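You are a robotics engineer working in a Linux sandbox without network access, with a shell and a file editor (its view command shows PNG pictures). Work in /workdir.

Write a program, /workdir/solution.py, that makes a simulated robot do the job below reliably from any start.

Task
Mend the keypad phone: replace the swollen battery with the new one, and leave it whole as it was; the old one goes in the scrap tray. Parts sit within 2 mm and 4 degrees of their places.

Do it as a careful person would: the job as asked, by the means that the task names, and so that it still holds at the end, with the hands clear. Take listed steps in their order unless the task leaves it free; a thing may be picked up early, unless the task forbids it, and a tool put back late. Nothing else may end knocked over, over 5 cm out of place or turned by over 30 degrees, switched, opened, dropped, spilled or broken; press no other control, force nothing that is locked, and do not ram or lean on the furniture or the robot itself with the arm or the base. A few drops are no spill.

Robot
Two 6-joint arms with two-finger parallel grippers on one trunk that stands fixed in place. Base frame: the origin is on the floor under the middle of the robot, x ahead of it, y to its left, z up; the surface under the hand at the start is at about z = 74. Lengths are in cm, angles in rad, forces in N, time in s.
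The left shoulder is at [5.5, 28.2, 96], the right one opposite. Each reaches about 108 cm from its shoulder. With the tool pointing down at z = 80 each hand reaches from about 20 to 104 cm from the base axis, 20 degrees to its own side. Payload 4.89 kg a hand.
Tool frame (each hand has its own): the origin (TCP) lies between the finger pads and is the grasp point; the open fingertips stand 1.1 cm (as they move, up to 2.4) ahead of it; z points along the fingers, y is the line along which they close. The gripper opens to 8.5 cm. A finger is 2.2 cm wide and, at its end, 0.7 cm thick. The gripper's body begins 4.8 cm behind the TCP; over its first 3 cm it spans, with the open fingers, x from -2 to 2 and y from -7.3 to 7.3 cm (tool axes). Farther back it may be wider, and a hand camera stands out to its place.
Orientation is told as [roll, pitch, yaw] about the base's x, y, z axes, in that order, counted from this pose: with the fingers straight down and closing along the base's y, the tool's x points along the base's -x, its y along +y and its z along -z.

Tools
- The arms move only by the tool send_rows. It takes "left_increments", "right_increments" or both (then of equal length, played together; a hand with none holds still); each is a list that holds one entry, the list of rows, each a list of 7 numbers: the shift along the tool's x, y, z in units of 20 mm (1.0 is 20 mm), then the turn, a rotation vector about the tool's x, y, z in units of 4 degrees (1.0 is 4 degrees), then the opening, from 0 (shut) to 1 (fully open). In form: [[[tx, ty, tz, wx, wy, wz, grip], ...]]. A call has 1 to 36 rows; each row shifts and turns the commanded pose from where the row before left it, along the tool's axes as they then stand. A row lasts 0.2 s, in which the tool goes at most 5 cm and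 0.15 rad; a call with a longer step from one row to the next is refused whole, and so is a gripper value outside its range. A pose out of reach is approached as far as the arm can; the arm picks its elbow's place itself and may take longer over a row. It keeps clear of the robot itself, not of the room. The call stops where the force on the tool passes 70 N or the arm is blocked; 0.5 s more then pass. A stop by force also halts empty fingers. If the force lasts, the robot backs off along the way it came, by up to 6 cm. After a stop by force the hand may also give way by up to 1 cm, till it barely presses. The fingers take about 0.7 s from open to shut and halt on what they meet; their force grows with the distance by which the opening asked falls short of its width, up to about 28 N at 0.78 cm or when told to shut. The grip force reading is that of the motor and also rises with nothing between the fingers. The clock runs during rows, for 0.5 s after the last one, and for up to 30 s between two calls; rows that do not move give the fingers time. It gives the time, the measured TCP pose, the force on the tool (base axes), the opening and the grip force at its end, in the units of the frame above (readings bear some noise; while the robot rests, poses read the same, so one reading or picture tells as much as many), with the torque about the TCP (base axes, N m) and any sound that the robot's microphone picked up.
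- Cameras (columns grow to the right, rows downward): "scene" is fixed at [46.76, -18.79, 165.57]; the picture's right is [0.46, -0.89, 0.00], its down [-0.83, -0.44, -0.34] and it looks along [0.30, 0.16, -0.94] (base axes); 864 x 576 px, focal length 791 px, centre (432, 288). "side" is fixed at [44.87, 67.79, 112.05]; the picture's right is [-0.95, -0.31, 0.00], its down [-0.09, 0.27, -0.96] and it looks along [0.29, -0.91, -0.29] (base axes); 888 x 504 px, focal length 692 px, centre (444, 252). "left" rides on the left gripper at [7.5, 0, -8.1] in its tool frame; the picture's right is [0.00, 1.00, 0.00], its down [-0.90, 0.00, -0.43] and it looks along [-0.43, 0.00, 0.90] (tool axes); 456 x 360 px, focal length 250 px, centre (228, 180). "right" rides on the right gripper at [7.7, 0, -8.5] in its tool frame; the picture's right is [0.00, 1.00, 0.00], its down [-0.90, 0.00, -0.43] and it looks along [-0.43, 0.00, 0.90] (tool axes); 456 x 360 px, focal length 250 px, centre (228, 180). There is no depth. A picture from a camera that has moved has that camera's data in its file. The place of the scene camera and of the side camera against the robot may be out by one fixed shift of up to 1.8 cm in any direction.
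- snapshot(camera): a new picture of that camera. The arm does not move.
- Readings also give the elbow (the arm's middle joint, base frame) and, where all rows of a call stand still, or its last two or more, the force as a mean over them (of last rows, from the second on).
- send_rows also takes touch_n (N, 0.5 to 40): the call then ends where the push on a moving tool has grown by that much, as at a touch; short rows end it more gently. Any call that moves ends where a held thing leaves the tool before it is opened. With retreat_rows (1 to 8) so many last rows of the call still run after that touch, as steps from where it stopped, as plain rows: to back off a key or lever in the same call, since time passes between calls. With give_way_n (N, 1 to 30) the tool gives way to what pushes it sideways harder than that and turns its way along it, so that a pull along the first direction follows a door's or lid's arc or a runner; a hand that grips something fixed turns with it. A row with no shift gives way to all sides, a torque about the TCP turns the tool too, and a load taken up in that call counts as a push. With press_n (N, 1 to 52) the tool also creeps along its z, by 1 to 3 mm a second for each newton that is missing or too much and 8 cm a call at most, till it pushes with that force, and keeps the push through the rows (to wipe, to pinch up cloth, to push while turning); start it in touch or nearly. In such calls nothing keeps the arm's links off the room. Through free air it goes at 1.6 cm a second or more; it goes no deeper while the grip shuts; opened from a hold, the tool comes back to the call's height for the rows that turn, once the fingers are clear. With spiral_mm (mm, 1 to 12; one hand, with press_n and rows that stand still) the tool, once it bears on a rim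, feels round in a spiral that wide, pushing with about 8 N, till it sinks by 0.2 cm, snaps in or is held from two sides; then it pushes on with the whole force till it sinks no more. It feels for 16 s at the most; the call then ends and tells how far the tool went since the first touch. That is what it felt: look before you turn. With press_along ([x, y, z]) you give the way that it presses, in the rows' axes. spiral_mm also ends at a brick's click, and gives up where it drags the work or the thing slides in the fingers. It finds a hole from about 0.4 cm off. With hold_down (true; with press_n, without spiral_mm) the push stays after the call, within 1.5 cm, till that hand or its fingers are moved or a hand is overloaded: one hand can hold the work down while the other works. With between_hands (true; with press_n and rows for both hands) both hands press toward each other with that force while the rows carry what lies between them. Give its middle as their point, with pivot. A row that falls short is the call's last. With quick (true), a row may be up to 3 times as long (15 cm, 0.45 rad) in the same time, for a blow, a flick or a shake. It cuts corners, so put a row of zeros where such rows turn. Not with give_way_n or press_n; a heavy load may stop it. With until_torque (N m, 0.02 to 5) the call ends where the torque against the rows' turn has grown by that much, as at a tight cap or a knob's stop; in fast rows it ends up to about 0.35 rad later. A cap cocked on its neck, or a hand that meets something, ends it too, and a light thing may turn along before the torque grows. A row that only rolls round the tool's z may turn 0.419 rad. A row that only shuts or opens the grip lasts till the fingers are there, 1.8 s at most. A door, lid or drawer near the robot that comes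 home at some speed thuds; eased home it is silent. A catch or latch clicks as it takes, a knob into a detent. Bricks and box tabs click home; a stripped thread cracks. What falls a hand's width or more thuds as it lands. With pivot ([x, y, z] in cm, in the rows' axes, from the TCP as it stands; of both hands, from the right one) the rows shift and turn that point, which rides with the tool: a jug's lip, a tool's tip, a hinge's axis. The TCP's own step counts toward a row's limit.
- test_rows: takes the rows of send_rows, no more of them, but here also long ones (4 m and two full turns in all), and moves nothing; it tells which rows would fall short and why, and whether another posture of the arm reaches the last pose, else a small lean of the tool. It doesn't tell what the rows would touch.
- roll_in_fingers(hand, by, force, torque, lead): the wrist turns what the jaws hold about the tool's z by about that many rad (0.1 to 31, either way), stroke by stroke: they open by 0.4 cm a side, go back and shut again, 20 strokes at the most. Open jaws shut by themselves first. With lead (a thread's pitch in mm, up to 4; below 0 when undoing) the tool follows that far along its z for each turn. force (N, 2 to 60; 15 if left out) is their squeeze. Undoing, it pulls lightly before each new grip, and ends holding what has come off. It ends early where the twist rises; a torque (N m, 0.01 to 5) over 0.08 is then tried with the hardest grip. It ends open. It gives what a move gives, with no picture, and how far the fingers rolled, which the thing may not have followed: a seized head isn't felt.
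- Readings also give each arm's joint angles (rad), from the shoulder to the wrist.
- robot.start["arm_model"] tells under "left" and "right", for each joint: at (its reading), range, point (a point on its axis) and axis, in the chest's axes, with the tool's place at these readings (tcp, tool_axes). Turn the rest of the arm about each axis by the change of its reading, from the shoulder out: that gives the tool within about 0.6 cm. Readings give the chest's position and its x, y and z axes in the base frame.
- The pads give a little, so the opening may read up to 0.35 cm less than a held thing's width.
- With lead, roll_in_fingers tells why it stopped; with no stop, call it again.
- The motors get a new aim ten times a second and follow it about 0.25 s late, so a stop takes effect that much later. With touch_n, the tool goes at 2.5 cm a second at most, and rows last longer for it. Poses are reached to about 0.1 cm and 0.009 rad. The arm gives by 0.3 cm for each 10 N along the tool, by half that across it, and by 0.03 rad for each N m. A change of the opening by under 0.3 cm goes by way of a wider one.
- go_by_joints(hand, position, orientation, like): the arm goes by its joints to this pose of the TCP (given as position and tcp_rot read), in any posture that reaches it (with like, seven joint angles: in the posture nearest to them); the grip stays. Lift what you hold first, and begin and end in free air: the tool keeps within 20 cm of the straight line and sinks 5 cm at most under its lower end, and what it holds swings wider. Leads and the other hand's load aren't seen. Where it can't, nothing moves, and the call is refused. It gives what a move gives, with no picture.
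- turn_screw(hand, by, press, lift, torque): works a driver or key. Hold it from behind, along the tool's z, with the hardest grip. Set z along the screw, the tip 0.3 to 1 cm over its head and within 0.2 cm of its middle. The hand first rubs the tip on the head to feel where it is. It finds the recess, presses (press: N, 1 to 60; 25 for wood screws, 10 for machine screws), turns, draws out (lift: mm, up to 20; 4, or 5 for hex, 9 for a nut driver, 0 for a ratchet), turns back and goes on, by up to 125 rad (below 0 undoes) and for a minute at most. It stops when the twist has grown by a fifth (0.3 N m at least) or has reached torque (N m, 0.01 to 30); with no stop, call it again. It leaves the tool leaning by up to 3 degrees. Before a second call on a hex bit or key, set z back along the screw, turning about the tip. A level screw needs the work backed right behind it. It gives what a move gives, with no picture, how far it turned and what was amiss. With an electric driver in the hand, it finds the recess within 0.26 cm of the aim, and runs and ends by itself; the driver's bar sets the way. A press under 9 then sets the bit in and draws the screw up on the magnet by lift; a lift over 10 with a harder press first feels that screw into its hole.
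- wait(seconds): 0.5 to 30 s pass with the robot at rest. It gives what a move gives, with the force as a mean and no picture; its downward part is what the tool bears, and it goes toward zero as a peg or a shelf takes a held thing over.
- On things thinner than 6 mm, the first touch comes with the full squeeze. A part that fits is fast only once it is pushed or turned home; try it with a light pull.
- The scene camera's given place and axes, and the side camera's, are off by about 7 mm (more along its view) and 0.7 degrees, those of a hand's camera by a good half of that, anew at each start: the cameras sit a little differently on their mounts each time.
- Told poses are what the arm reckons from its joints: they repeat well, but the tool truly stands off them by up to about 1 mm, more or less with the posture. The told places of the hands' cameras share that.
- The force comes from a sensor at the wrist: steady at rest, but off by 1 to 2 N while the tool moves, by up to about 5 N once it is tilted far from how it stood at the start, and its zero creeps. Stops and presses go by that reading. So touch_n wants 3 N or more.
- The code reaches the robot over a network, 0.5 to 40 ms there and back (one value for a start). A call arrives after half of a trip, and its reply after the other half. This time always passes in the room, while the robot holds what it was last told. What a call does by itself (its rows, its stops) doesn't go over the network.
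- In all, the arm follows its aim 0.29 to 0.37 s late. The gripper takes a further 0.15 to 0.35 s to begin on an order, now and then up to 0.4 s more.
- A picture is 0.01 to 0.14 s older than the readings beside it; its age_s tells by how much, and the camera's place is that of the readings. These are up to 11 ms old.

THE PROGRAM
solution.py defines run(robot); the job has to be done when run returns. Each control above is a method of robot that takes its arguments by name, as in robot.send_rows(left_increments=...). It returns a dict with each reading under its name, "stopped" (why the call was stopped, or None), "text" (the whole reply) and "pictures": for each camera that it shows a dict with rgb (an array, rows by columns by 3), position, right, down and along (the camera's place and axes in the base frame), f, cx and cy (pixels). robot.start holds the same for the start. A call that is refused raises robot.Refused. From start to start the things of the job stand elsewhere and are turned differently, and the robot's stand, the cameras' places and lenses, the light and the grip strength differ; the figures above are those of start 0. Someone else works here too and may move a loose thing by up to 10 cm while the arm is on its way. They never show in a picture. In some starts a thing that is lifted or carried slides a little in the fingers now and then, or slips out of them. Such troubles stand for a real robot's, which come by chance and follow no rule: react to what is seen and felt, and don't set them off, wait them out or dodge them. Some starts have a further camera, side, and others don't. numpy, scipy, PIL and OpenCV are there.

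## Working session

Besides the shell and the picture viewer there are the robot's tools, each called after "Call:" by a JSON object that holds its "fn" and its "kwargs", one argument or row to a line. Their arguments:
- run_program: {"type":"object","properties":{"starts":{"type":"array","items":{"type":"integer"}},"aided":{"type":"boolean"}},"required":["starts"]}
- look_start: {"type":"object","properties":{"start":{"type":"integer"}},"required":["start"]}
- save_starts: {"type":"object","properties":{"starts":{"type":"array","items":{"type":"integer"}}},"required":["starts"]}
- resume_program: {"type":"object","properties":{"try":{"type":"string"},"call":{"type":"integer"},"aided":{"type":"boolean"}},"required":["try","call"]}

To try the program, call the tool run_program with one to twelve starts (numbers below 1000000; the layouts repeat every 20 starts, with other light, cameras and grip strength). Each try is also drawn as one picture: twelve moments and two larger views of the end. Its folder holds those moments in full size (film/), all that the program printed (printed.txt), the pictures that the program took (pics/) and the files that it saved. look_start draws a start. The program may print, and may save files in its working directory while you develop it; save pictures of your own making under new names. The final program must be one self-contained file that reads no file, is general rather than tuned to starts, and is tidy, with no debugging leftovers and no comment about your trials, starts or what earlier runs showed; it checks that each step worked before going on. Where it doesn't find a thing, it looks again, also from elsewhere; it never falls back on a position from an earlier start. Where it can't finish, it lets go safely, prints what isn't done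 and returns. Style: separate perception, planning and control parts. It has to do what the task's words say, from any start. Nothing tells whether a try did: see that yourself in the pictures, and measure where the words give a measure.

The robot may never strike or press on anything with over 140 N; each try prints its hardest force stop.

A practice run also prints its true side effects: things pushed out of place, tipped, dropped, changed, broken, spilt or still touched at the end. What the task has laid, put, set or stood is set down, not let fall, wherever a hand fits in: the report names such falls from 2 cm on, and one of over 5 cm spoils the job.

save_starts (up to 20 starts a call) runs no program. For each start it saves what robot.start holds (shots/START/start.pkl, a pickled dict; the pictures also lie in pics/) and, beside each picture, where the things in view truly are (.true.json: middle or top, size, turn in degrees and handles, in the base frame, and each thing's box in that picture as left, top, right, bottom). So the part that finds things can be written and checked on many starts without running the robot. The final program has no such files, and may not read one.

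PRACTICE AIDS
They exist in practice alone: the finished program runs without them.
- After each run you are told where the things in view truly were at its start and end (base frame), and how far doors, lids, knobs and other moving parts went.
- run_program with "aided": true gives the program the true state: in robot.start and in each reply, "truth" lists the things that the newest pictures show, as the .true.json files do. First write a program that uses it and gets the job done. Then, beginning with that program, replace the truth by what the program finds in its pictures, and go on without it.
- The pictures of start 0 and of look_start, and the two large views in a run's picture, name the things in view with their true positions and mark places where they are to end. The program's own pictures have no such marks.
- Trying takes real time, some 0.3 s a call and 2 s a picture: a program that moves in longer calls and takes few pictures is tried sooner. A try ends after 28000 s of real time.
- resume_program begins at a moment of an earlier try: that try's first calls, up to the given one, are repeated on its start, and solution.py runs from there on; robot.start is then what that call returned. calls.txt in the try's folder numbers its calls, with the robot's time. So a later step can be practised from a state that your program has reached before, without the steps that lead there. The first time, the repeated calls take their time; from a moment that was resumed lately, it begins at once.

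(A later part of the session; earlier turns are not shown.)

```bash
cd /workdir && cat src/c_perception.py
```

```text
# ======================================================================================
# Perception
# ======================================================================================

# How each colour stands out from its surroundings, as weights on red, green and blue.
CONTRAST = {
    'dark': (-0.33, -0.33, -0.33), 'light': (0.33, 0.33, 0.33), 'yellow': (0.5, 0.5, -1.0),
    'orange': (1.0, -1.0, 0.0), 'red': (1.0, -1.0, 0.0), 'blue': (-1.0, 0.0, 1.0),
}


def ramp(values, low, high):
    return np.clip((values - low) / (high - low), 0.0, 1.0)


class View:
    """A picture, the camera that took it, and which of its pixels are blocked."""

    def __init__(self, picture, mount_error=np.zeros(6)):
        self.rgb = picture['rgb'].astype(np.float32)
        self.focal = picture['f']
        self.centre = np.array([picture['cx'], picture['cy']]) - 0.5
        axes = np.column_stack([picture['right'], picture['down'], picture['along']])
        self.told = Frame(picture['position'], Rotation.from_matrix(axes).as_matrix())
        self.clear = np.ones(self.rgb.shape[:2], np.float32)
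        self.remount(mount_error)
        self.balance(np.full(3, np.percentile(self.rgb, 70)))

    def remount(self, error):
        self.camera = self.told @ Frame(error[:3], turn(error[3:]))

    def project(self, points):
        local = (points - self.camera.position) @ self.camera.axes
        return self.centre + self.focal * local[..., :2] / np.maximum(local[..., 2:], 0.5)

    def sample(self, image, points):
        """The image's values at points of the room; 0 for those outside of the picture."""
        pixels = self.project(points).astype(np.float32)
        rows = pixels.reshape(-1, pixels.shape[-2], 2)
        values = [cv2.remap(image, chunk, None, cv2.INTER_LINEAR)
                  for chunk in np.array_split(rows, 1 + len(rows) // 30000)]
        return np.concatenate(values).reshape(pixels.shape[:-1] + image.shape[2:])

    def block(self, points):
        """Ignore whatever lies behind the convex body with these corners."""
        hull = cv2.convexHull(np.round(self.project(points)).astype(np.int32))
        cv2.fillConvexPoly(self.clear, hull, 0.0)

    def balance(self, mat_colour):
        """Scale the colours so that the mat is a neutral 1, and sort the pixels by colour."""
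        self.image = (self.rgb / mat_colour).astype(np.float32)
        smooth = cv2.GaussianBlur(self.image, (0, 0), 0.7)
        hue, saturation, value = cv2.split(cv2.cvtColor(smooth, cv2.COLOR_RGB2HSV))

        def tint(middle, width, least):
            near = 1 - ramp(np.abs(wrap(hue - middle, 360)), width, width + 5)
            return near * ramp(saturation, least, least + 0.1) * ramp(value, 0.15, 0.25)

        self.colours = {
            'yellow': tint(47, 14, 0.3), 'orange': tint(18, 8, 0.35), 'red': tint(356, 10, 0.2),
            'blue': tint(215, 18, 0.3), 'stain': tint(42, 25, 0.0) * (1 - ramp(saturation, 0.4, 0.5)),
            'dark': 1 - ramp(value, 0.5, 0.62),
            'grey': (1 - ramp(saturation, 0.3, 0.4)) * ramp(value, 0.3, 0.4),
        }


class Mat:
    """The work mat: its extent and which of its cells are free."""

    CELL = 0.25
    CELLS = np.stack(np.meshgrid(np.arange(25.0, 105.0, CELL), np.arange(-55.0, 55.0, CELL),
                                 [TABLE_HEIGHT], indexing='ij'), -1)[:, :, 0]

    def __init__(self, free):
        self.free = free
        self.low, self.high = self.CELLS[free].min(axis=0), self.CELLS[free].max(axis=0)

    @classmethod
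    def find(cls, view):
        """The mat is the warmest of the large, plain, light areas of the table."""
        plan = view.sample(view.image * view.clear[..., None], cls.CELLS)
        logs = np.log(cv2.GaussianBlur(plan, (0, 0), 1.0) + 0.02)
        light = logs.mean(axis=2)
        warmth = cv2.GaussianBlur(logs[..., 0] - logs[..., 2], (0, 0), 1.0)
        slope = np.hypot(*np.gradient(light)) + np.hypot(*np.gradient(warmth))
        plain = (slope < 0.03) & (light > -0.7) & (np.abs(warmth) < 0.3)
        count, labels, stats, _ = cv2.connectedComponentsWithStats(np.uint8(plain), connectivity=4)
        large = [k for k in range(1, count) if stats[k, cv2.CC_STAT_AREA] * cls.CELL ** 2 > 450]
        if not large:
            return None
        best = max(large, key=lambda k: np.median(warmth[labels == k]))
        return cls(cv2.morphologyEx(np.uint8(labels == best), cv2.MORPH_CLOSE, np.ones((3, 3))) > 0)

    def points(self, spacing, margin=0.0):
        """A grid of points over the mat and a margin around it."""
        xs, ys = (np.arange(self.low[k] - margin, self.high[k] + margin, spacing) for k in (0, 1))
        return grid(xs, ys, [TABLE_HEIGHT])

    def colour_in(self, view):
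        """The mat's colour in a picture, or None where too little of it shows."""
        points = self.points(0.5, -1.0)
        colours = view.sample(view.rgb, points)[view.sample(view.clear, points) > 0.99]
        colours = colours[np.ptp(colours, axis=1) < 0.15 * colours.max(axis=1)]
        if len(colours) < 100:
            return None
        brightness = colours.sum(axis=1)
        return np.median(colours[brightness >= np.percentile(brightness, 40)], axis=0)


def colour_match(thing, view, poses):
    """For each pose (rows of x, y, z, yaw): the share of the thing's colour patches that
    agrees with the picture, and the share that can be seen at all."""
    cos, sin = np.cos(poses[:, 3:]), np.sin(poses[:, 3:])
    agreeing, seen = [], []
    for patch in thing.patches:
        colour = view.colours[patch.colour]
        image = np.dstack([(colour if patch.present else 1 - colour) * view.clear, view.clear])
        layers = []
        for x, y, z in (layer.T for layer in patch.layers):
            turned = np.stack(np.broadcast_arrays(cos * x - sin * y, sin * x + cos * y, z), -1)
            layers.append(view.sample(image, poses[:, None, :3] + turned))
        shares = np.max(layers, axis=0).mean(axis=1)
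        agreeing.append(shares[:, 0])
        seen.append(shares[:, 1])
    return np.mean(agreeing, axis=0), np.mean(seen, axis=0)


def match(thing, view, poses):
    """Improve the best of the poses by a narrowing random search; None if none fits."""
    random = np.random.default_rng(0)
    for spread in (0.5, 0.3, 0.2, 0.1, 0.05, 0.0):
        agreeing, seen = colour_match(thing, view, poses)
        order = np.argsort(0.6 * seen - agreeing)
        best, best_seen, best_agreeing = poses[order[:12]], seen[order[0]], agreeing[order[0]]
        steps = random.normal(size=(600, 4)) * spread * [1, 1, 0, 1.5 / thing.size[0]]
        poses = np.vstack([best, np.resize(best, steps.shape) + steps])
    if best_seen > 0.15 and best_agreeing > 0.75 * best_seen:
        return Frame.level(*best[0])
    return None


def pose_rows(pose):
    return np.array([[*pose.position, pose.yaw]])


def poses_anywhere(thing, view, mat, z):
    """Poses that put the thing's first patch on each place that has its colour."""
    patch = thing.patches[0]
    anchor = patch.layers[0].mean(axis=0)
    places = mat.points(0.3, -1.0 if patch.colour == 'dark' else 5.0)
    places[:, 2] = z + anchor[2]
    places = places[view.sample(view.colours[patch.colour] * view.clear, places) > 0.5]
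    places = places[::1 + len(places) // 700]
    return np.vstack([np.column_stack([places - turn(yaw * UP) @ anchor, np.full(len(places), yaw)])
                      for yaw in np.arange(-math.pi, math.pi, math.pi / 15)])


def edge_points(thing, view, pose):
    """The thing's edge points: where they are, where the foot of the wall below them is if
    that faces the camera, their outward ways and their contrasts."""
    eye = pose.inverse()(view.camera.position)
    rims, feet, outward, contrasts = [], [], [], []
    for edge in thing.edges:
        wall_shows = (eye - edge.points[0]) @ edge.outward > 0
        feet.append(edge.points - wall_shows * edge.wall * UP)
        rims.append(feet[-1] if edge.colour == 'dark' else edge.points)
        outward += [edge.outward] * len(edge.points)
        contrasts += [CONTRAST[edge.colour]] * len(edge.points)
    return np.vstack(rims), np.vstack(feet), np.array(outward), np.array(contrasts)


def steepest_fall(view, points, outward, contrasts, reach):
    """How far outward of each point its colour ends (nan if it does not), and whether the
    point can be seen."""
    step = 0.025
    offsets = np.arange(-reach, reach + step / 2, step)
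    lines = points[:, None] + outward[:, None] * offsets[:, None]
    inner, outer = (view.sample(view.image, lines + side * outward[:, None]) for side in (-0.06, 0.06))
    fall = cv2.GaussianBlur(np.einsum('nkc,nc->nk', inner - outer, contrasts), (0, 1), 1.5, sigmaY=0.01)
    visible = view.sample(view.clear, lines[:, np.abs(offsets) < reach / 2]).min(axis=1) > 0.99
    peak = 1 + np.argmax(fall[:, 1:-1], axis=1)
    before, top, after = (fall[np.arange(len(fall)), peak + k] for k in (-1, 0, 1))
    found = offsets[peak] + step * 0.5 * (before - after) / (before - 2 * top + after - 1e-9)
    return np.where(visible & (top > np.maximum(0.05, np.maximum(before, after))), found, np.nan), visible


Sighting = namedtuple('Sighting', 'view points outward pixels normals possible')


def sight_edges(thing, view, pose, reach):
    """Find each edge point in the picture, within `reach` of where the pose puts it.

    Depending on the light, a coloured wall stands out at its rim or at its foot.
    """
    rims, feet, outward, contrasts = edge_points(thing, view, pose)
    (at_rim, _), (at_foot, visible) = (
        steepest_fall(view, pose(points), outward @ pose.axes.T, contrasts, reach) for points in (rims, feet))
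    use_rim = np.isnan(at_foot) | (np.abs(at_rim) < np.abs(at_foot))
    found = np.where(use_rim, at_rim, at_foot)
    rows = visible & ~np.isnan(found)
    points, outward = np.where(use_rim[:, None], rims, feet)[rows], outward[rows]
    pixels = view.project(pose(points + outward * found[rows, None]))
    along = view.project(pose(points + 0.1 * np.cross(UP, outward))) - view.project(pose(points))
    normals = along[:, ::-1] * [1, -1] / np.linalg.norm(along, axis=1, keepdims=True)
    return Sighting(view, points, outward, pixels, normals, int(visible.sum()))


def edge_misses(sighting, pose):
    """The distance in pixels from each sighted edge point to where the pose puts it."""
    expected = sighting.view.project(pose(sighting.points))
    return ((expected - sighting.pixels) * sighting.normals).sum(axis=1)


# How far a fit may be expected to move a pose: shifts along, then turns about, its axes.
SLIDING = np.array([1.0, 1.0, 0.0, 0.0, 0.0, 0.3])
TUMBLING = np.array([1.0, 1.0, 1.0, 0.3, 0.3, 0.3])
SLIPPING = np.array([1.0, 0.3, 0.5, 0.0, 0.1, 0.02])
MOUNT_PLAY = np.array([0.3, 0.3, 0.5, 0.01, 0.01, 0.01])
EDGE_TOLERANCE = 1.2

Fit = namedtuple('Fit', 'pose quality')


def nudged(pose, change):
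    return pose @ Frame(change[:3], turn(change[3:]))


def fit_edges(thing, view, pose, freedom=SLIDING):
    """Fit a pose to the edges; its quality is the share of visible edge points that agree."""
    def misses(values):
        return np.concatenate([edge_misses(sighting, nudged(pose, values * freedom)), 0.3 * values])

    best = np.zeros(6)
    for reach, tolerance in ((0.45, 2.0), (0.3, 1.0), (0.2, 0.5), (0.2, 0.5)):
        sighting = sight_edges(thing, view, nudged(pose, best * freedom), reach)
        best = least_squares(misses, best, loss='cauchy', f_scale=tolerance, max_nfev=12).x
    hits = sighting.outward[np.abs(misses(best)[:-6]) < EDGE_TOLERANCE]
    pinned_down = np.abs(hits).sum(axis=0)[:2].min() >= 4
    return Fit(nudged(pose, best * freedom), pinned_down * len(hits) / max(1, sighting.possible))


def fit_striped(thing, view, pose, freedom=SLIDING):
    """Like fit_edges, but stripes also fit fairly well one stripe off, so that is tried too."""
    fits = [fit_edges(thing, view, pose, freedom)]
    if (thing is COVER or thing is CLOSED_PHONE) and fits[0].quality < 0.95:
        fits += [fit_edges(thing, view, fits[0].pose @ Frame.level(x), freedom) for x in (-1.0, 1.0)]
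    return max(fits, key=lambda fit: fit.quality)


def fit_mount_error(thing, views, guess):
    """The camera's mounting error that makes views of one level thing agree, or None."""
    sightings = []
    for view in views:
        fit = fit_edges(thing, view, match(thing, view, pose_rows(guess)) or guess, TUMBLING)
        if fit.quality > 0.8:
            sightings.append(sight_edges(thing, view, fit.pose, 0.2))
    if len(sightings) < 3:
        return None

    def misses(values):
        for view in views:
            view.remount(values[6:] * MOUNT_PLAY)
        pose = nudged(guess, values[:6] * SLIDING)
        return np.concatenate([edge_misses(sighting, pose) for sighting in sightings] + [0.3 * values])

    best = least_squares(misses, np.zeros(12), loss='soft_l1').x
    best = least_squares(misses, best, loss='cauchy', f_scale=0.5).x
    return best[6:] * MOUNT_PLAY if np.mean(np.abs(misses(best)) < EDGE_TOLERANCE) > 0.9 else None


def along_sight(thing, view, pose, z):
    """The level pose at another height whose top shows at the same place of the picture."""
    eye, top = view.camera.position, pose.position + thing.size[2] * UP
    moved = top + (top - eye) * (z - pose.z) / (top[2] - eye[2])
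    return Frame.level(*moved[:2], z, pose.yaw)


def measure(thing, view, starts, supports):
    """The pose that a thing has near one of the starting poses, or None.

    It is taken to lie level at one of the heights that `supports` gives for its place,
    unless its edges clearly say otherwise.
    """
    rough = match(thing, view, starts) if len(starts) else None
    if rough is None:
        return None
    fits = []
    for z in supports(rough):
        fits.append(fit_striped(thing, view, along_sight(thing, view, rough, z)))
        if fits[-1].quality > 0.85:
            return fits[-1].pose
    level = max(fits, key=lambda fit: fit.quality)
    free = fit_edges(thing, view, level.pose, TUMBLING)
    if free.quality < max(0.75, level.quality + 0.1):
        return level.pose if level.quality > 0.6 else None
    is_loose = thing.name in LOOSE_PARTS
    if free.pose.tilt < 0.08 and abs(free.pose.z - level.pose.z) < (0.4 if is_loose else 1.2):
        return along_sight(thing, view, free.pose, level.pose.z)
    return free.pose if is_loose else None


def facing_like(thing, pose, guess):
    """Of the two poses that a symmetric thing can be said to have, the one nearer the guess."""
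    if thing.symmetric and abs(wrap(pose.yaw - guess.yaw)) > math.pi / 2:
        return pose @ Frame.level(yaw=math.pi)
    return pose


def find(thing, view, guess, supports, mat=None):
    """Look for a thing near the guess and then, if a mat is given, anywhere on that."""
    pose = measure(thing, view, pose_rows(guess), supports)
    if pose is None and mat is not None:
        pose = measure(thing, view, poses_anywhere(thing, view, mat, guess.z), supports)
    return pose and facing_like(thing, pose, guess)


def find_held(thing, view, guess):
    """Where a thing lies in the fingers, in which it may have slid; None if it is not seen."""
    fit = fit_striped(thing, view, guess)
    if fit.quality < 0.85:
        rough = match(thing, view, pose_rows(guess)) or guess
        slid = max((fit_edges(thing, view, start, SLIPPING) for start in (guess, rough)),
                   key=lambda option: option.quality)
        if slid.quality > fit.quality + 0.1:
            fit = slid
    return fit.pose if fit.quality > 0.6 else None
```

```bash
cd /workdir && cat src/d_planning.py src/e_control.py
```

```text
# ======================================================================================
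# Planning
# ======================================================================================

# How a thing is taken: the hand's heading against the thing's length, the opening to come
# with, the height of the fingertips over its underside, and the widths that mean "held".
Grip = namedtuple('Grip', 'heading opening tip_height widths')

COVER_GRIP = Grip(math.pi, 7.0, 0.25, (5.1, 5.7))
SEAL_GRIP = Grip(math.pi, 5.5, 0.12, (1.5, 4.5))
NEW_BATTERY_GRIP = Grip(math.pi, 5.0, 0.25, (3.3, 3.9))
OLD_BATTERY_GRIP = Grip(-math.pi / 2, 6.6, 0.1, (5.3, 5.9))
GRIPS = {COVER.name: COVER_GRIP, SEAL.name: SEAL_GRIP, NEW_BATTERY.name: NEW_BATTERY_GRIP,
         OLD_BATTERY.name: OLD_BATTERY_GRIP}

# The seal is wider than this in the fingers only while the battery is in it.
FILLED_SEAL_WIDTH = 3.2
# Held by its ends with this opening, and with the fingertips this far below its underside,
# the seal leaves the battery behind.
LIGHT_GRIP_OPENING, LIGHT_GRIP_DEPTH = 6.07, 0.9

IN_PHONE = Frame.level(z=BAY_FLOOR)
ACROSS_PHONE = Frame.level(z=BAY_FLOOR + BAY_RIM, yaw=-math.pi / 2)
ACROSS_COVER = Frame.level(z=COVER_SIZE[2], yaw=-math.pi / 2)

LOOK_HEIGHT = 7.0
CARRY_HEIGHT = 2.9
MIDDLE_HEADING = 0.45
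HELPER_LEAN = 0.5
PRESS_OPENING = 5.3


def hand_pose(position, heading):
    """The hand with its fingers down; its camera looks along the heading."""
    return Frame(position, turn(heading * UP) @ FINGERS_DOWN)


def heading_of(hand):
    return wrap(hand.yaw + math.pi)


def grasp(thing, width):
    """The hand's pose in the thing's frame once the fingers have shut to this width."""
    grip = GRIPS[thing.name]
    return hand_pose((grip.tip_height + fingertip_reach(width)) * UP, grip.heading)


def viewpoint(thing, pose, table):
    """From here the hand camera sees the thing as it will be grasped."""
    heading = pose.yaw + GRIPS.get(thing.name, COVER_GRIP).heading
    if thing is OLD_BATTERY or thing is TRAY:
        heading = MIDDLE_HEADING + wrap(heading - MIDDLE_HEADING, math.pi)
    return hand_pose([*pose.position[:2], table + LOOK_HEIGHT], heading)


def calibration_viewpoints(phone, table):
    """Poses that see the phone from several sides, heights and offsets."""
    toward_robot = -phone.axes[:, 1] * np.sign(phone.axes[0, 1])
    middle, heading = phone.at_height(table).position, phone.yaw + math.pi
    return [hand_pose(middle + 10 * UP + 7 * toward_robot - 3 * phone.axes[:, 0], heading),
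            hand_pose(middle + 11 * UP - 2 * phone.axes[:, 0], heading - 2.3),
            hand_pose(middle + 8 * UP - phone.axes[:, 0], heading - 1.3)]


def search_viewpoints(mat, around):
    """Wider and wider views: first around the last known place, then all over the mat."""
    z = TABLE_HEIGHT + 20
    low, high = mat.low + [12, 8, 0], mat.high - [6, 8, 0]
    if around is not None:
        for ahead, heading in ((3.0, 0.0), (11.0, 0.0), (0.0, 1.3)):
            x, y, _ = np.clip(around.position + [ahead, 0, 0], low, high)
            yield hand_pose([x, y, z], heading)
    for heading in (0.0, 0.9):
        for x in np.linspace(low[0], high[0], 3):
            for y in (0.8 * high[1] + 0.2 * low[1], 0.2 * high[1] + 0.8 * low[1]):
                yield hand_pose([x, y, z], heading)


def low_search_viewpoints(mat, around, heading, z):
    """Views around the last known place for a hand that has to stay low over the mat."""
    for ahead, aside in ((10, 0), (10, -7), (3, -8), (-4, -6), (-4, 6), (3, 8), (10, 7)):
        place = around.position + turn(heading * UP) @ [ahead, aside, 0.0]
        x, y, _ = np.clip(place, mat.low + [-3, 0, 0], mat.high - [5, 3, 0])
        yield hand_pose([x, y, z], heading)


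def outside_by(thing, pose, points):
    """How far the points lie outside of the thing's outline; negative inside."""
    corners = body_corners(thing)[:, :2]
    local = pose.inverse()(points)[..., :2]
    return np.maximum(corners.min(axis=0) - local, local - corners.max(axis=0)).max(axis=-1)


def gap_between(thing, pose, other, other_pose):
    length, width, _ = other.size
    points = grid(np.linspace(*span(length), 7), np.linspace(*span(width), 5), [0.0])
    return outside_by(thing, pose, other_pose(points)).min()


def parking_place(mat, phone, obstacles, table):
    """A free place near the phone for the cover and for the fingers that work around it."""
    free = mat.free.copy()
    for thing, pose in obstacles:
        free &= outside_by(thing, pose, Mat.CELLS) > 0.5
    room = cv2.distanceTransform(np.uint8(free), cv2.DIST_L2, 5) * Mat.CELL
    footprint = grid(np.linspace(-5.6, 5.6, 9), np.linspace(-4.6, 4.6, 7), [0.0])
    places = mat.points(1.0)
    options = []
    for askew in np.radians([0, 25, -25, 50, -50]):
        yaw = phone.yaw + askew
        points = places[:, None] + footprint @ turn(yaw * UP).T
        cells = np.round((points - Mat.CELLS[0, 0]) / Mat.CELL).astype(int)
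        clearance = room[np.clip(cells[..., 0], 0, len(room) - 1),
                         np.clip(cells[..., 1], 0, room.shape[1] - 1)].min(axis=1)
        merit = (np.minimum(clearance, 2.0) - 0.8 * abs(askew)
                 - 0.05 * np.linalg.norm(places - phone.position, axis=1) - 10 * (clearance == 0))
        best = np.argmax(merit)
        options.append((merit[best], Frame.level(*places[best, :2], table, yaw)))
    return max(options, key=lambda option: option[0])[1]


def hold_down_pose(phone, mat):
    """The helper's fingertips on the phone's head, the hand leaning away from the cover.

    It swings aside where it would reach the leaflet that stands behind the mat.
    """
    head = phone([np.mean(HEAD_X), 0.0, PHONE_TOP])
    outward = wrap(phone.yaw + math.pi)
    for swing in np.radians([0, 10, 20, 30, 40]):
        lean = outward + swing
        camera_x = head[0] + 14.3 * math.cos(lean) + 3.0 * abs(math.sin(lean))
        if camera_x < mat.high[0] + 3.0 and lean > 0.85:
            break
    axes = turn((lean - math.pi) * UP) @ turn([0.0, -HELPER_LEAN, 0.0]) @ FINGERS_DOWN
    head = head - 0.4 * swing * phone.axes[:, 0]
    return Frame(head - fingertip_reach(0.0) * axes[:, 2] + 1.1 * math.sin(HELPER_LEAN) * UP, axes)


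def press_pose(top, tray):
    """One fingertip on this pose, the other beside the phone: on the robot's side if it can."""
    across = top.axes[:, 1] * -np.sign(top.axes[0, 1])
    half = PRESS_OPENING / 2 + 0.35
    if tray is not None and outside_by(TRAY, tray, top.position + 2 * half * across) < 1.8:
        across = -across
    position = top.position + half * across + fingertip_reach(PRESS_OPENING) * UP
    return hand_pose(position, top.yaw + math.pi)


def lies_across(seal, phone):
    """Whether both ends of the seal stand out over the phone's sides."""
    offset = (phone @ ACROSS_PHONE).inverse() @ seal
    return (abs(offset.position[0]) < 0.4 and abs(offset.position[1]) < 2.0
            and abs(wrap(offset.yaw, math.pi)) < 0.15 and seal.tilt < 0.1)


def sits_in(pose, place, slack):
    return (pose.distance(place) < slack and abs(wrap(pose.yaw - place.yaw)) < 0.3 * slack
            and abs(pose.z - place.z) < 0.5 and pose.tilt < 0.1)


# ======================================================================================
# Control
# ======================================================================================

# Lengths of a row, which lasts 0.2 s.
FAST, STEADY, SLOW, CREEP = 4.0, 2.0, 0.4, 0.1
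TURN_PER_ROW = 0.14
TOUCH = 3.5


class Setback(Exception):
    """Something did not go as planned; the step has to look afresh."""


class Arm:
    """One arm, moved to absolute poses by rows of increments."""

    def __init__(self, robot, side):
        self.robot, self.side = robot, side
        self.read(robot.start)
        self.aim = self.pose
        self.opening = FULLY_OPEN

    def read(self, reply):
        rotation = Rotation.from_euler('xyz', reply[self.side + '_tcp_rot']).as_matrix()
        self.pose = Frame(reply[self.side + '_position'], rotation @ FINGERS_DOWN)
        self.width = reply[self.side + '_grip_width']
        self.heard = ' '.join(line for line in reply['text'].splitlines() if 'heard' in line)

    def rows(self, start, end, step):
        """Rows along a straight line. The wrist turns the way that its range allows."""
        headings = [wrap(heading_of(pose) - MIDDLE_HEADING) for pose in (start, end)]
        if abs(headings[1] - headings[0]) > 2.5:
            half_turn = turn((headings[1] - headings[0]) / 2 * UP)
            middle = Frame((start.position + end.position) / 2, half_turn @ start.axes)
            return self.rows(start, middle, step) + self.rows(middle, end, step)
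        shift, rotation = end.position - start.position, turn_vector(start.axes.T @ end.axes)
        count = max(1, math.ceil(np.linalg.norm(shift) / step - 0.01),
                    math.ceil(np.linalg.norm(rotation) / TURN_PER_ROW))
        return [[*(shift @ start.axes @ turn(rotation * k / count) / count / 2.0),
                 *(rotation / count / math.radians(4.0))] for k in range(count)]

    def send(self, rows, **options):
        """Play rows; True if they ran to their end."""
        rows = [[*map(float, row), min(1.0, self.opening / FULLY_OPEN)] for row in rows]
        for first in range(0, len(rows), 36):
            increments = {self.side + '_increments': [rows[first:first + 36]]}
            reply = self.robot.send_rows(**increments, **options)
            self.read(reply)
            if reply['stopped']:
                self.aim = self.pose
                return False
        return True

    def move(self, *legs, opening=None, rest=0, **options):
        """Go through legs of (pose, row length); False if the move was stopped on the way."""
        if opening is not None:
            self.opening = opening
        rows = []
        for target, step in legs:
            rows += self.rows(self.aim, target, step)
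            self.aim = target
        if not self.send(rows + [[0.0] * 6] * rest, **options):
            return False
        miss = self.aim.inverse() @ self.pose
        if np.linalg.norm(miss.position) > 1.0 or np.linalg.norm(turn_vector(miss.axes)) > 0.1:
            self.aim = self.pose
            raise Setback(f'the {self.side} arm fell short of a pose')
        self.aim = self.aim @ Frame(0.4 * miss.position, turn(0.4 * turn_vector(miss.axes)))
        return True

    def travel(self, target, opening=None):
        """Go to a pose through free air, rising first if the hand is low."""
        legs = [(target, FAST)]
        safe = min(target.z, TABLE_HEIGHT + LOOK_HEIGHT - 0.5)
        if self.aim.z < safe - 0.3:
            legs.insert(0, (self.aim.at_height(safe), STEADY))
        if not self.move(*legs, opening=opening, rest=1):
            raise Setback(f'the {self.side} arm was stopped on its way')

    def set_opening(self, opening):
        self.opening = opening
        self.send([[0.0] * 6])

    def feel_down(self, target, overshoot, approach=0.5, opening=None):
        """Come down on a pose gently. Gives the height over it of the touch, or None."""
        legs = [(target.shifted(-overshoot * UP), CREEP)]
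        if self.aim.z > target.z + approach + 0.1:
            legs.insert(0, (target.shifted(approach * UP), SLOW))
        if self.move(*legs, opening=opening, touch_n=TOUCH):
            return None
        return self.pose.z - target.z

    def hold_down(self, force):
        way = [float(value) for value in -UP @ self.aim.axes]
        self.send([[0.0] * 6] * 5, press_n=force, press_along=way, hold_down=True)

    def back_off(self, distance, opening):
        """Draw the hand back along its fingers, out of any push that it keeps up."""
        self.opening = opening
        self.send(self.rows(self.aim, self.aim @ Frame.level(z=-distance), STEADY) + [[0.0] * 6])
        self.aim = self.pose
```

```bash
cd /workdir && cat src/f_job.py
```

```text
# ======================================================================================
# The job
# ======================================================================================

HELPER_ASIDE = hand_pose([45.0, 52.0, 102.0], 0.0)
ROUNDS = 10


class Unfinished(Exception):
    """The job cannot go on."""


Held = namedtuple('Held', 'thing in_hand')


class Workbench:
    """The two hands, the hand camera and what is known of the things on the mat."""

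    def __init__(self, robot):
        self.robot = robot
        self.hand, self.helper = Arm(robot, 'right'), Arm(robot, 'left')
        self.mount_error = np.zeros(6)
        self.table = TABLE_HEIGHT
        self.mat = None
        self.poses = {}
        self.held = None
        self.view = None
        self.new_battery_taken = False

    # ---- Looking ---------------------------------------------------------------------

    def balanced(self, view):
        colour = None if self.mat is None else self.mat.colour_in(view)
        if colour is not None:
            view.balance(colour)
        return view

    def look(self):
        """A picture of the hand camera. What the hand holds is measured, then masked."""
        view = View(self.robot.snapshot(camera='right')['pictures']['right'], self.mount_error)
        for hull in finger_hulls(self.hand.width):
            view.block(self.hand.pose(hull))
        self.view = self.balanced(view)
        if self.held:
            thing, in_hand = self.held
            if thing is SEAL:
                thing = seal_of_width(self.hand.width)
            pose = None if thing is OLD_BATTERY else find_held(thing, view, self.hand.pose @ in_hand)
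            if pose is not None:
                in_hand = self.hand.pose.inverse() @ pose
                self.held = self.held._replace(in_hand=in_hand)
            view.block((self.hand.pose @ in_hand)(body_corners(thing, 0.3)))
        return view

    def see(self, thing, view, anywhere=True):
        """Find a thing in a picture and remember where it is; None if it does not show."""
        guess = self.poses.get(thing.name) or Frame.level(z=self.supports(thing, Frame.level())[0])
        pose = find(thing, view, guess, lambda place: self.supports(thing, place),
                    self.mat if anywhere else None)
        if pose is not None:
            self.poses[thing.name] = pose
        return pose

    def mask(self, thing):
        """Keep a thing that lies on another out of that one's measurement."""
        self.view.block(self.poses[thing.name](body_corners(thing, 0.15)))

    def search(self, thing):
        """Look around for a thing; a load is kept low for that, or else set down first."""
        around = self.poses.get(thing.name)
        if self.held:
            heading = heading_of(self.hand.aim)
            for pose in low_search_viewpoints(self.mat, around, heading, self.carry_height()):
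                self.go(pose)
                if self.see(thing, self.look()) is not None:
                    return
            self.let_go()
            self.search(thing)
            raise Setback(f'the {thing.name} had to be searched for')
        for pose in search_viewpoints(self.mat, around):
            self.go(pose)
            if self.see(thing, self.look()) is not None:
                return
        raise Unfinished(f'the {thing.name} is nowhere to be seen')

    def inspect(self, thing, viewpoint_for=None):
        """Look at a thing from close by, following it if it is not where it was."""
        if thing.name not in self.poses:
            self.search(thing)
        for _ in range(4):
            guess = self.poses[thing.name]
            self.go(viewpoint_for(guess) if viewpoint_for else viewpoint(thing, guess, self.table))
            pose = self.see(thing, self.look())
            if pose is None:
                self.search(thing)
            elif pose.distance(guess) < 1.2 and abs(wrap(pose.yaw - guess.yaw)) < 0.2:
                return pose
        raise Setback(f'the {thing.name} could not be measured')

    def supports(self, thing, place):
        """The heights at which a thing at this place may lie, the likeliest first."""
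        heights = []
        if thing is NEW_BATTERY and not self.new_battery_taken:
            heights.append(self.table + PEDESTAL_HEIGHT)
        for base, height in ((COVER, COVER_SIZE[2]), (OPEN_PHONE, BAY_FLOOR), (TRAY, TRAY_FLOOR)):
            known = self.poses.get(base.name)
            if thing.name in LOOSE_PARTS and base is not thing and known is not None:
                if outside_by(base, known, place.position) < 0:
                    is_askew = place.distance(known) > 0.6 or abs(wrap(place.yaw - known.yaw, math.pi)) > 0.2
                    heights.append(known.z + height + BAY_RIM * (base is OPEN_PHONE and is_askew))
        return heights + [self.table]

    # ---- Handling --------------------------------------------------------------------

    def go(self, pose):
        """Move the hand: open if it is empty, else with a check that it keeps its load."""
        if not self.held:
            self.hand.travel(pose, FULLY_OPEN)
            return
        legs = [(pose, STEADY)]
        clear = self.carry_height()
        if self.hand.aim.z < clear - 0.2:
            legs.insert(0, (self.hand.aim.at_height(clear), 1.0))
        self.check_hold(self.hand.move(*legs, rest=1))

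    def carry_height(self):
        """The TCP's height at which the load just clears everything on the mat."""
        thing, in_hand = self.held
        lowest = (self.hand.aim @ in_hand)(body_corners(thing))[:, 2].min()
        return self.table + CARRY_HEIGHT + self.hand.aim.z - lowest

    def check_hold(self, arrived=True):
        thing, in_hand = self.held
        if not arrived:
            self.hand.set_opening(0.0)
        if self.hand.width < GRIPS[thing.name].widths[0]:
            self.held = None
            self.poses[thing.name] = (self.hand.pose @ in_hand).levelled(self.table + 0.5)
            raise Setback(f'the {thing.name} slipped from the fingers')
        if not arrived:
            raise Setback(f'the hand was stopped while it carried the {thing.name}')

    def take(self, thing, width=None):
        """Shut the fingers on a thing that has just been inspected."""
        pose, grip = self.poses[thing.name], GRIPS[thing.name]
        width = width or np.mean(grip.widths)
        target = min((pose @ Frame.level(yaw=yaw) @ grasp(thing, width) for yaw in (0.0, math.pi)),
                     key=lambda hand: abs(wrap(hand.yaw - self.hand.aim.yaw)))
        above = Frame(target.position + (self.hand.aim.z - target.z) * UP, target.axes)
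        if not self.hand.move((above, SLOW), (target, SLOW), opening=grip.opening, touch_n=TOUCH):
            if self.hand.pose.z > target.z + 0.3:
                raise Setback(f'a finger met something beside the {thing.name}')
            growth = fingertip_reach(width) - fingertip_reach(grip.opening)
            self.hand.move((self.hand.aim.shifted((growth + 0.05) * UP), SLOW))
        self.hand.set_opening(0.0)
        if not grip.widths[0] < self.hand.width < grip.widths[1]:
            raise Setback(f'the fingers did not shut on the {thing.name}')
        offset = (self.hand.pose.inverse() @ pose).position * [1, 0, 1]
        self.held = Held(thing, Frame(offset, target.axes.T @ pose.axes))
        self.new_battery_taken |= thing is NEW_BATTERY

    def over(self, place):
        """The hand's pose that brings the load to this place."""
        return place @ self.held.in_hand.inverse()

    def peek(self, thing, place_on, reach):
        """With the load in hand, look past it at the thing that it is to go on."""
        def viewpoint_for(pose):
            hand = self.over(place_on(pose))
            heading = heading_of(hand)
            ahead = reach * np.array([math.cos(heading), math.sin(heading), 0.0])
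            return hand_pose(hand.position + ahead, heading).at_height(self.carry_height())
        return self.inspect(thing, viewpoint_for)

    def lower(self, place, approach=0.5):
        """Lower the load onto a place; gives the height over it at which it came to rest."""
        target = self.over(place)
        self.go(target.at_height(max(self.carry_height(), target.z + approach)))
        height = self.hand.feel_down(target, 0.5, approach)
        self.check_hold()
        return -0.5 if height is None else height

    def release(self):
        """Open the fingers; a squashed seal needs them wide apart to spring free."""
        thing, in_hand = self.held
        pose = self.hand.pose @ in_hand
        self.poses[thing.name] = pose.levelled(self.supports(thing, pose)[0])
        self.held = None
        is_squashed = thing is SEAL and self.hand.width < FILLED_SEAL_WIDTH
        self.hand.set_opening(FULLY_OPEN if is_squashed else GRIPS[thing.name].opening)
        self.hand.move((self.hand.aim.at_height(self.table + LOOK_HEIGHT), STEADY))

    def send_helper_aside(self):
        if self.helper.aim.distance(HELPER_ASIDE) > 1.0:
            self.helper.back_off(10.0, 1.0)
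            self.helper.travel(HELPER_ASIDE)

    def let_go(self):
        """Set down whatever is held where it is, and lift both hands off the work."""
        self.send_helper_aside()
        if self.held:
            self.hand.feel_down(self.hand.aim.at_height(self.table + 2.0), 0.0)
            self.release()
        elif self.hand.aim.z < self.table + LOOK_HEIGHT - 0.5:
            if self.hand.opening == 0.0 and self.hand.width > 1.0:
                self.hand.set_opening(min(FULLY_OPEN, self.hand.width + 2.5))
            self.hand.move((self.hand.aim.at_height(self.table + LOOK_HEIGHT), STEADY))


class Repair(Workbench):
    """The steps of the repair. Each looks first, and returns True once it sees its work done."""

    def __init__(self, robot):
        super().__init__(robot)
        self.fast = {COVER.name, SEAL.name}
        self.seal_is_empty = False

    def steps(self):
        return [('finding the things on the mat', self.survey),
                ('calibrating the hand camera', self.calibrate),
                ('taking the back cover off', self.take_cover_off),
                ('loosening the seal', self.loosen_seal),
                ('taking the seal off the old battery', self.free_old_battery),
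                ('putting the old battery in the scrap tray', self.scrap_old_battery),
                ('fitting the new battery', lambda: self.fit(NEW_BATTERY)),
                ('fitting the seal', lambda: self.fit(SEAL)),
                ('fitting the back cover', lambda: self.fit(COVER))]

    def survey(self):
        """Find the mat with the scene camera, map it from above and feel its height."""
        self.helper.travel(HELPER_ASIDE)
        self.mat = Mat.find(View(self.robot.snapshot(camera='scene')['pictures']['scene']))
        if self.mat is None:
            self.hand.travel(hand_pose([58.0, 0.0, 108.0], 0.0))
        else:
            middle = (self.mat.low + self.mat.high) / 2
            self.hand.travel(hand_pose([self.mat.low[0] + 11.0, middle[1], 106.0], 0.0))
        view = self.look()
        mapped = Mat.find(view)
        if mapped is not None and (self.mat is None or mapped.free.sum() > 0.8 * self.mat.free.sum()):
            self.mat = mapped
        if self.mat is None:
            raise Setback('the mat does not show')
        for thing in (CLOSED_PHONE, NEW_BATTERY, TRAY):
            self.see(thing, self.balanced(view))
        if CLOSED_PHONE.name not in self.poses:
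            self.search(CLOSED_PHONE)
        spot = self.free_place()
        target = hand_pose(spot.position + fingertip_reach(5.0) * UP, spot.yaw + math.pi)
        self.hand.travel(target.at_height(self.table + LOOK_HEIGHT), 5.0)
        height = self.hand.feel_down(target, 1.0)
        if height is not None and abs(height) < 0.6:
            self.table += height
            self.poses = {name: pose.shifted(height * UP) for name, pose in self.poses.items()}
        return True

    def free_place(self):
        obstacles = [(thing, self.poses[thing.name]) for thing in (CLOSED_PHONE, NEW_BATTERY, TRAY)
                     if thing.name in self.poses]
        return parking_place(self.mat, self.poses[CLOSED_PHONE.name], obstacles, self.table)

    def calibrate(self):
        """Work out how the camera sits on the hand from several views of the phone."""
        phone = self.inspect(CLOSED_PHONE).levelled(self.table)
        views = [self.view]
        for pose in calibration_viewpoints(phone, self.table):
            self.go(pose)
            views.append(self.look())
        error = fit_mount_error(CLOSED_PHONE, views, phone)
        if error is None:
            raise Setback('the views of the phone do not agree')
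        self.mount_error = error
        return True

    def take_cover_off(self):
        if COVER.name in self.fast:
            self.poses[COVER.name] = self.inspect(CLOSED_PHONE) @ IN_PHONE
        else:
            cover = self.inspect(COVER)
            if cover.distance(self.free_place()) < 1.5 and abs(cover.z - self.table) < 0.3 and cover.tilt < 0.05:
                return True
        self.pick(COVER)
        self.poses.setdefault(SEAL.name, self.poses[OPEN_PHONE.name] @ IN_PHONE)
        place = self.free_place()
        if self.lower(place) > 0.4:
            self.mat.free &= outside_by(COVER, place, Mat.CELLS) > 0
        self.release()
        return False

    def pick(self, part, width=None):
        """Take a part that has just been inspected, wherever it lies."""
        if part is COVER and sits_in(self.poses[part.name], self.poses[OPEN_PHONE.name] @ IN_PHONE, 0.5):
            self.take_from_clips(COVER)
            self.check_hold(self.hand.move((self.hand.aim.shifted(1.5 * UP), 0.15)))
            self.send_helper_aside()
        else:
            self.take(part, width)

    def take_from_clips(self, part, width=None):
        """Hold the phone down by its head, and take a part that is clipped into it."""
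        model = CLOSED_PHONE if part is COVER else OPEN_PHONE
        phone = self.poses[model.name]
        hold = hold_down_pose(phone, self.mat)
        self.helper.travel(hold @ Frame.level(z=-10.0), 0.3)
        self.helper.move((hold.shifted(0.7 * UP), STEADY))
        now = self.see(model, self.look(), anywhere=False)
        if now is None or now.distance(phone) > 0.3:
            raise Setback('the phone has been moved')
        if self.helper.feel_down(hold, 0.7, 0.7) is None:
            raise Setback("the left hand missed the phone's head")
        self.poses[part.name] = now.levelled(self.table) @ IN_PHONE
        self.helper.hold_down(20.0 if part is COVER else 12.0)
        self.take(part, width)
        self.fast.discard(part.name)

    def inspect_seal(self):
        """Inspect the seal and the phone, in one picture if both show there."""
        self.inspect(SEAL)
        self.mask(SEAL)
        self.see(COVER, self.view, anywhere=False)
        if self.see(OPEN_PHONE, self.view) is None:
            self.inspect(OPEN_PHONE)
            self.inspect(SEAL)
        return self.poses[SEAL.name], self.poses[OPEN_PHONE.name]

    def loosen_seal(self):
        """Pull the seal out of its clips and leave it lying there."""
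        self.inspect_seal()
        self.take_from_clips(SEAL, 3.8)
        start = self.hand.aim
        self.check_hold(self.hand.move((start.shifted(0.8 * UP), 0.2), (start.shifted(0.1 * UP), SLOW)))
        self.release()
        self.send_helper_aside()
        return True

    def free_old_battery(self):
        """Get the seal off the old battery, which comes along with it in any firm grip."""
        if OLD_BATTERY.name in self.poses and self.old_battery_is_bare():
            return True
        seal, phone = self.inspect_seal()
        self.poses[OLD_BATTERY.name] = seal
        if lies_across(seal, phone) and not self.seal_is_empty:
            self.lift_seal_off(seal, phone)
            return False
        if sits_in(seal, phone @ IN_PHONE, 0.5):
            self.poses[SEAL.name] = seal.at_height(phone.z + BAY_FLOOR + BAY_RIM / 2)
        self.take(SEAL, 3.8)
        self.seal_is_empty = self.hand.width < FILLED_SEAL_WIDTH
        if self.seal_is_empty:
            self.lower(self.poses[COVER.name] @ ACROSS_COVER)
        else:
            del self.poses[OLD_BATTERY.name]
            self.lay_seal_across(phone)
        self.release()
        return False

    def old_battery_is_bare(self):
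        if self.seal_is_empty:
            self.inspect(OLD_BATTERY)
        else:
            self.go(viewpoint(OLD_BATTERY, self.poses[OLD_BATTERY.name], self.table))
            if self.see(OLD_BATTERY, self.look()) is None:
                return False
        seal = self.see(SEAL, self.view)
        return seal is None or gap_between(SEAL, seal, OLD_BATTERY, self.poses[OLD_BATTERY.name]) > 1.3

    def lay_seal_across(self, phone):
        """The filled seal creeps out of the fingers as it hangs, so it goes low and briefly."""
        start, target = self.hand.aim, self.over(phone @ ACROSS_PHONE)
        if start.distance(target) < 3.0:
            legs = [(start.at_height(max(start.z + 0.1, target.z) + 0.55), SLOW)]
        else:
            clear = self.carry_height()
            legs = [(start.at_height(clear), 1.0), (target.at_height(clear), 3.0)]
        self.check_hold(self.hand.move(*legs, (target.shifted(0.35 * UP), 1.0), (target, SLOW), rest=1))

    def lift_seal_off(self, seal, phone):
        """Take the seal so lightly by its ends that the battery stays, and lay it on the cover.

        The fingers reach down past the phone's sides, so that it cannot slip off their tips.
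        """
        reach = fingertip_reach(LIGHT_GRIP_OPENING)
        start = phone @ hand_pose([phone.inverse()(seal.position)[0], 0.0, ACROSS_PHONE.z], math.pi)
        end = self.poses[COVER.name] @ hand_pose(ACROSS_COVER.position, math.pi)
        start, end = (pose.shifted((reach - LIGHT_GRIP_DEPTH) * UP) for pose in (start, end))
        self.hand.travel(start.at_height(self.table + LOOK_HEIGHT), 7.5)
        if not self.hand.move((start, SLOW), touch_n=TOUCH):
            raise Setback('a finger met something beside the phone')
        self.hand.set_opening(LIGHT_GRIP_OPENING)
        clear = self.table + CARRY_HEIGHT + reach
        self.hand.move((start.at_height(clear), 1.0), (end.at_height(clear), STEADY))
        self.hand.feel_down(end, 0.0, 0.2)
        self.hand.set_opening(7.5)
        self.hand.move((self.hand.aim.at_height(self.table + LOOK_HEIGHT), STEADY))
        self.poses[SEAL.name] = end @ start.inverse() @ seal

    def scrap_old_battery(self):
        battery = self.inspect(OLD_BATTERY)
        if battery.z < self.table + 0.8:
            self.mask(OLD_BATTERY)
            tray = self.see(TRAY, self.view)
            if tray and outside_by(TRAY, tray, battery(body_corners(OLD_BATTERY))).max() < 0:
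                return True
        self.take(OLD_BATTERY)

        def in_tray(tray):
            places = [tray @ Frame.level(z=TRAY_FLOOR, yaw=k * math.pi / 2) for k in range(4)]
            return min(places, key=lambda place: abs(heading_of(self.over(place))))

        self.lower(in_tray(self.peek(TRAY, in_tray, 2.0)))
        self.release()
        return False

    def fit(self, part):
        """Put a part into the phone, or make sure of it if it lies there."""
        pose = self.inspect(part)
        if pose.distance(self.poses[OPEN_PHONE.name]) < 11.0:
            self.mask(part)
            phone = self.see(OPEN_PHONE, self.view, anywhere=False)
            if phone is not None and sits_in(pose, phone @ IN_PHONE, 0.35 if part is SEAL else 0.2):
                if part.name in self.fast:
                    return True
                if self.press_home(part, phone):
                    self.fast.add(part.name)
                    return False
                self.inspect(part)
        self.fast.discard(part.name)
        self.pick(part, 2.1 if part is SEAL else None)
        self.insert(part)
        return False

    def insert(self, part):
        """Lower the held part into the phone, trying around the aim if it lands on a rim."""
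        for dx, dy in ((0, 0), (0, 0), (0.08, 0), (0, 0.08), (0, -0.08), (-0.08, 0)):
            phone = self.peek(OPEN_PHONE, lambda pose: pose @ IN_PHONE, 4.3)
            height = self.lower(phone @ IN_PHONE @ Frame.level(dx, dy), 1.3 if part is COVER else 0.9)
            if part is SEAL:
                break
            if 'snap' in self.hand.heard or (part is NEW_BATTERY and -0.1 < height < 0.17):
                self.fast.add(part.name)
                break
        self.release()

    def press_home(self, part, phone):
        """Press a part down with one fingertip; True if it snaps in or lies at its depth."""
        target = press_pose(phone @ IN_PHONE @ Frame.level(z=part.size[2]), self.poses.get(TRAY.name))
        self.hand.travel(target.at_height(self.table + LOOK_HEIGHT), PRESS_OPENING)
        height = self.hand.feel_down(target, 0.5, 0.6)
        home = 'snap' in self.hand.heard or (height is not None and height < 0.06)
        self.hand.move((self.hand.aim.at_height(self.table + LOOK_HEIGHT), 1.0))
        return home

    def pursue(self, step):
        for _ in range(ROUNDS):
            try:
                if step():
                    return
            except Setback as setback:
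                print(f'Trying again: {setback}.')
                self.let_go()
        raise Unfinished('it failed too often')

    def withdraw(self):
        self.let_go()
        self.hand.travel(self.hand.aim.at_height(max(self.hand.aim.z, self.table + 20.0)))


def run(robot):
    repair = Repair(robot)
    steps = repair.steps()
    for number, (name, step) in enumerate(steps):
        try:
            repair.pursue(step)
        except (Unfinished, Setback, robot.Refused) as trouble:
            print(f'Stopped at {name}: {trouble}.')
            print('Not done: ' + '; '.join(name for name, _ in steps[number:]) + '.')
            break
    else:
        print('The phone has its new battery and is closed; the old one is in the scrap tray.')
    try:
        repair.withdraw()
    except (Setback, robot.Refused) as trouble:
        print(f'The hands could not be withdrawn all the way: {trouble}.')
```

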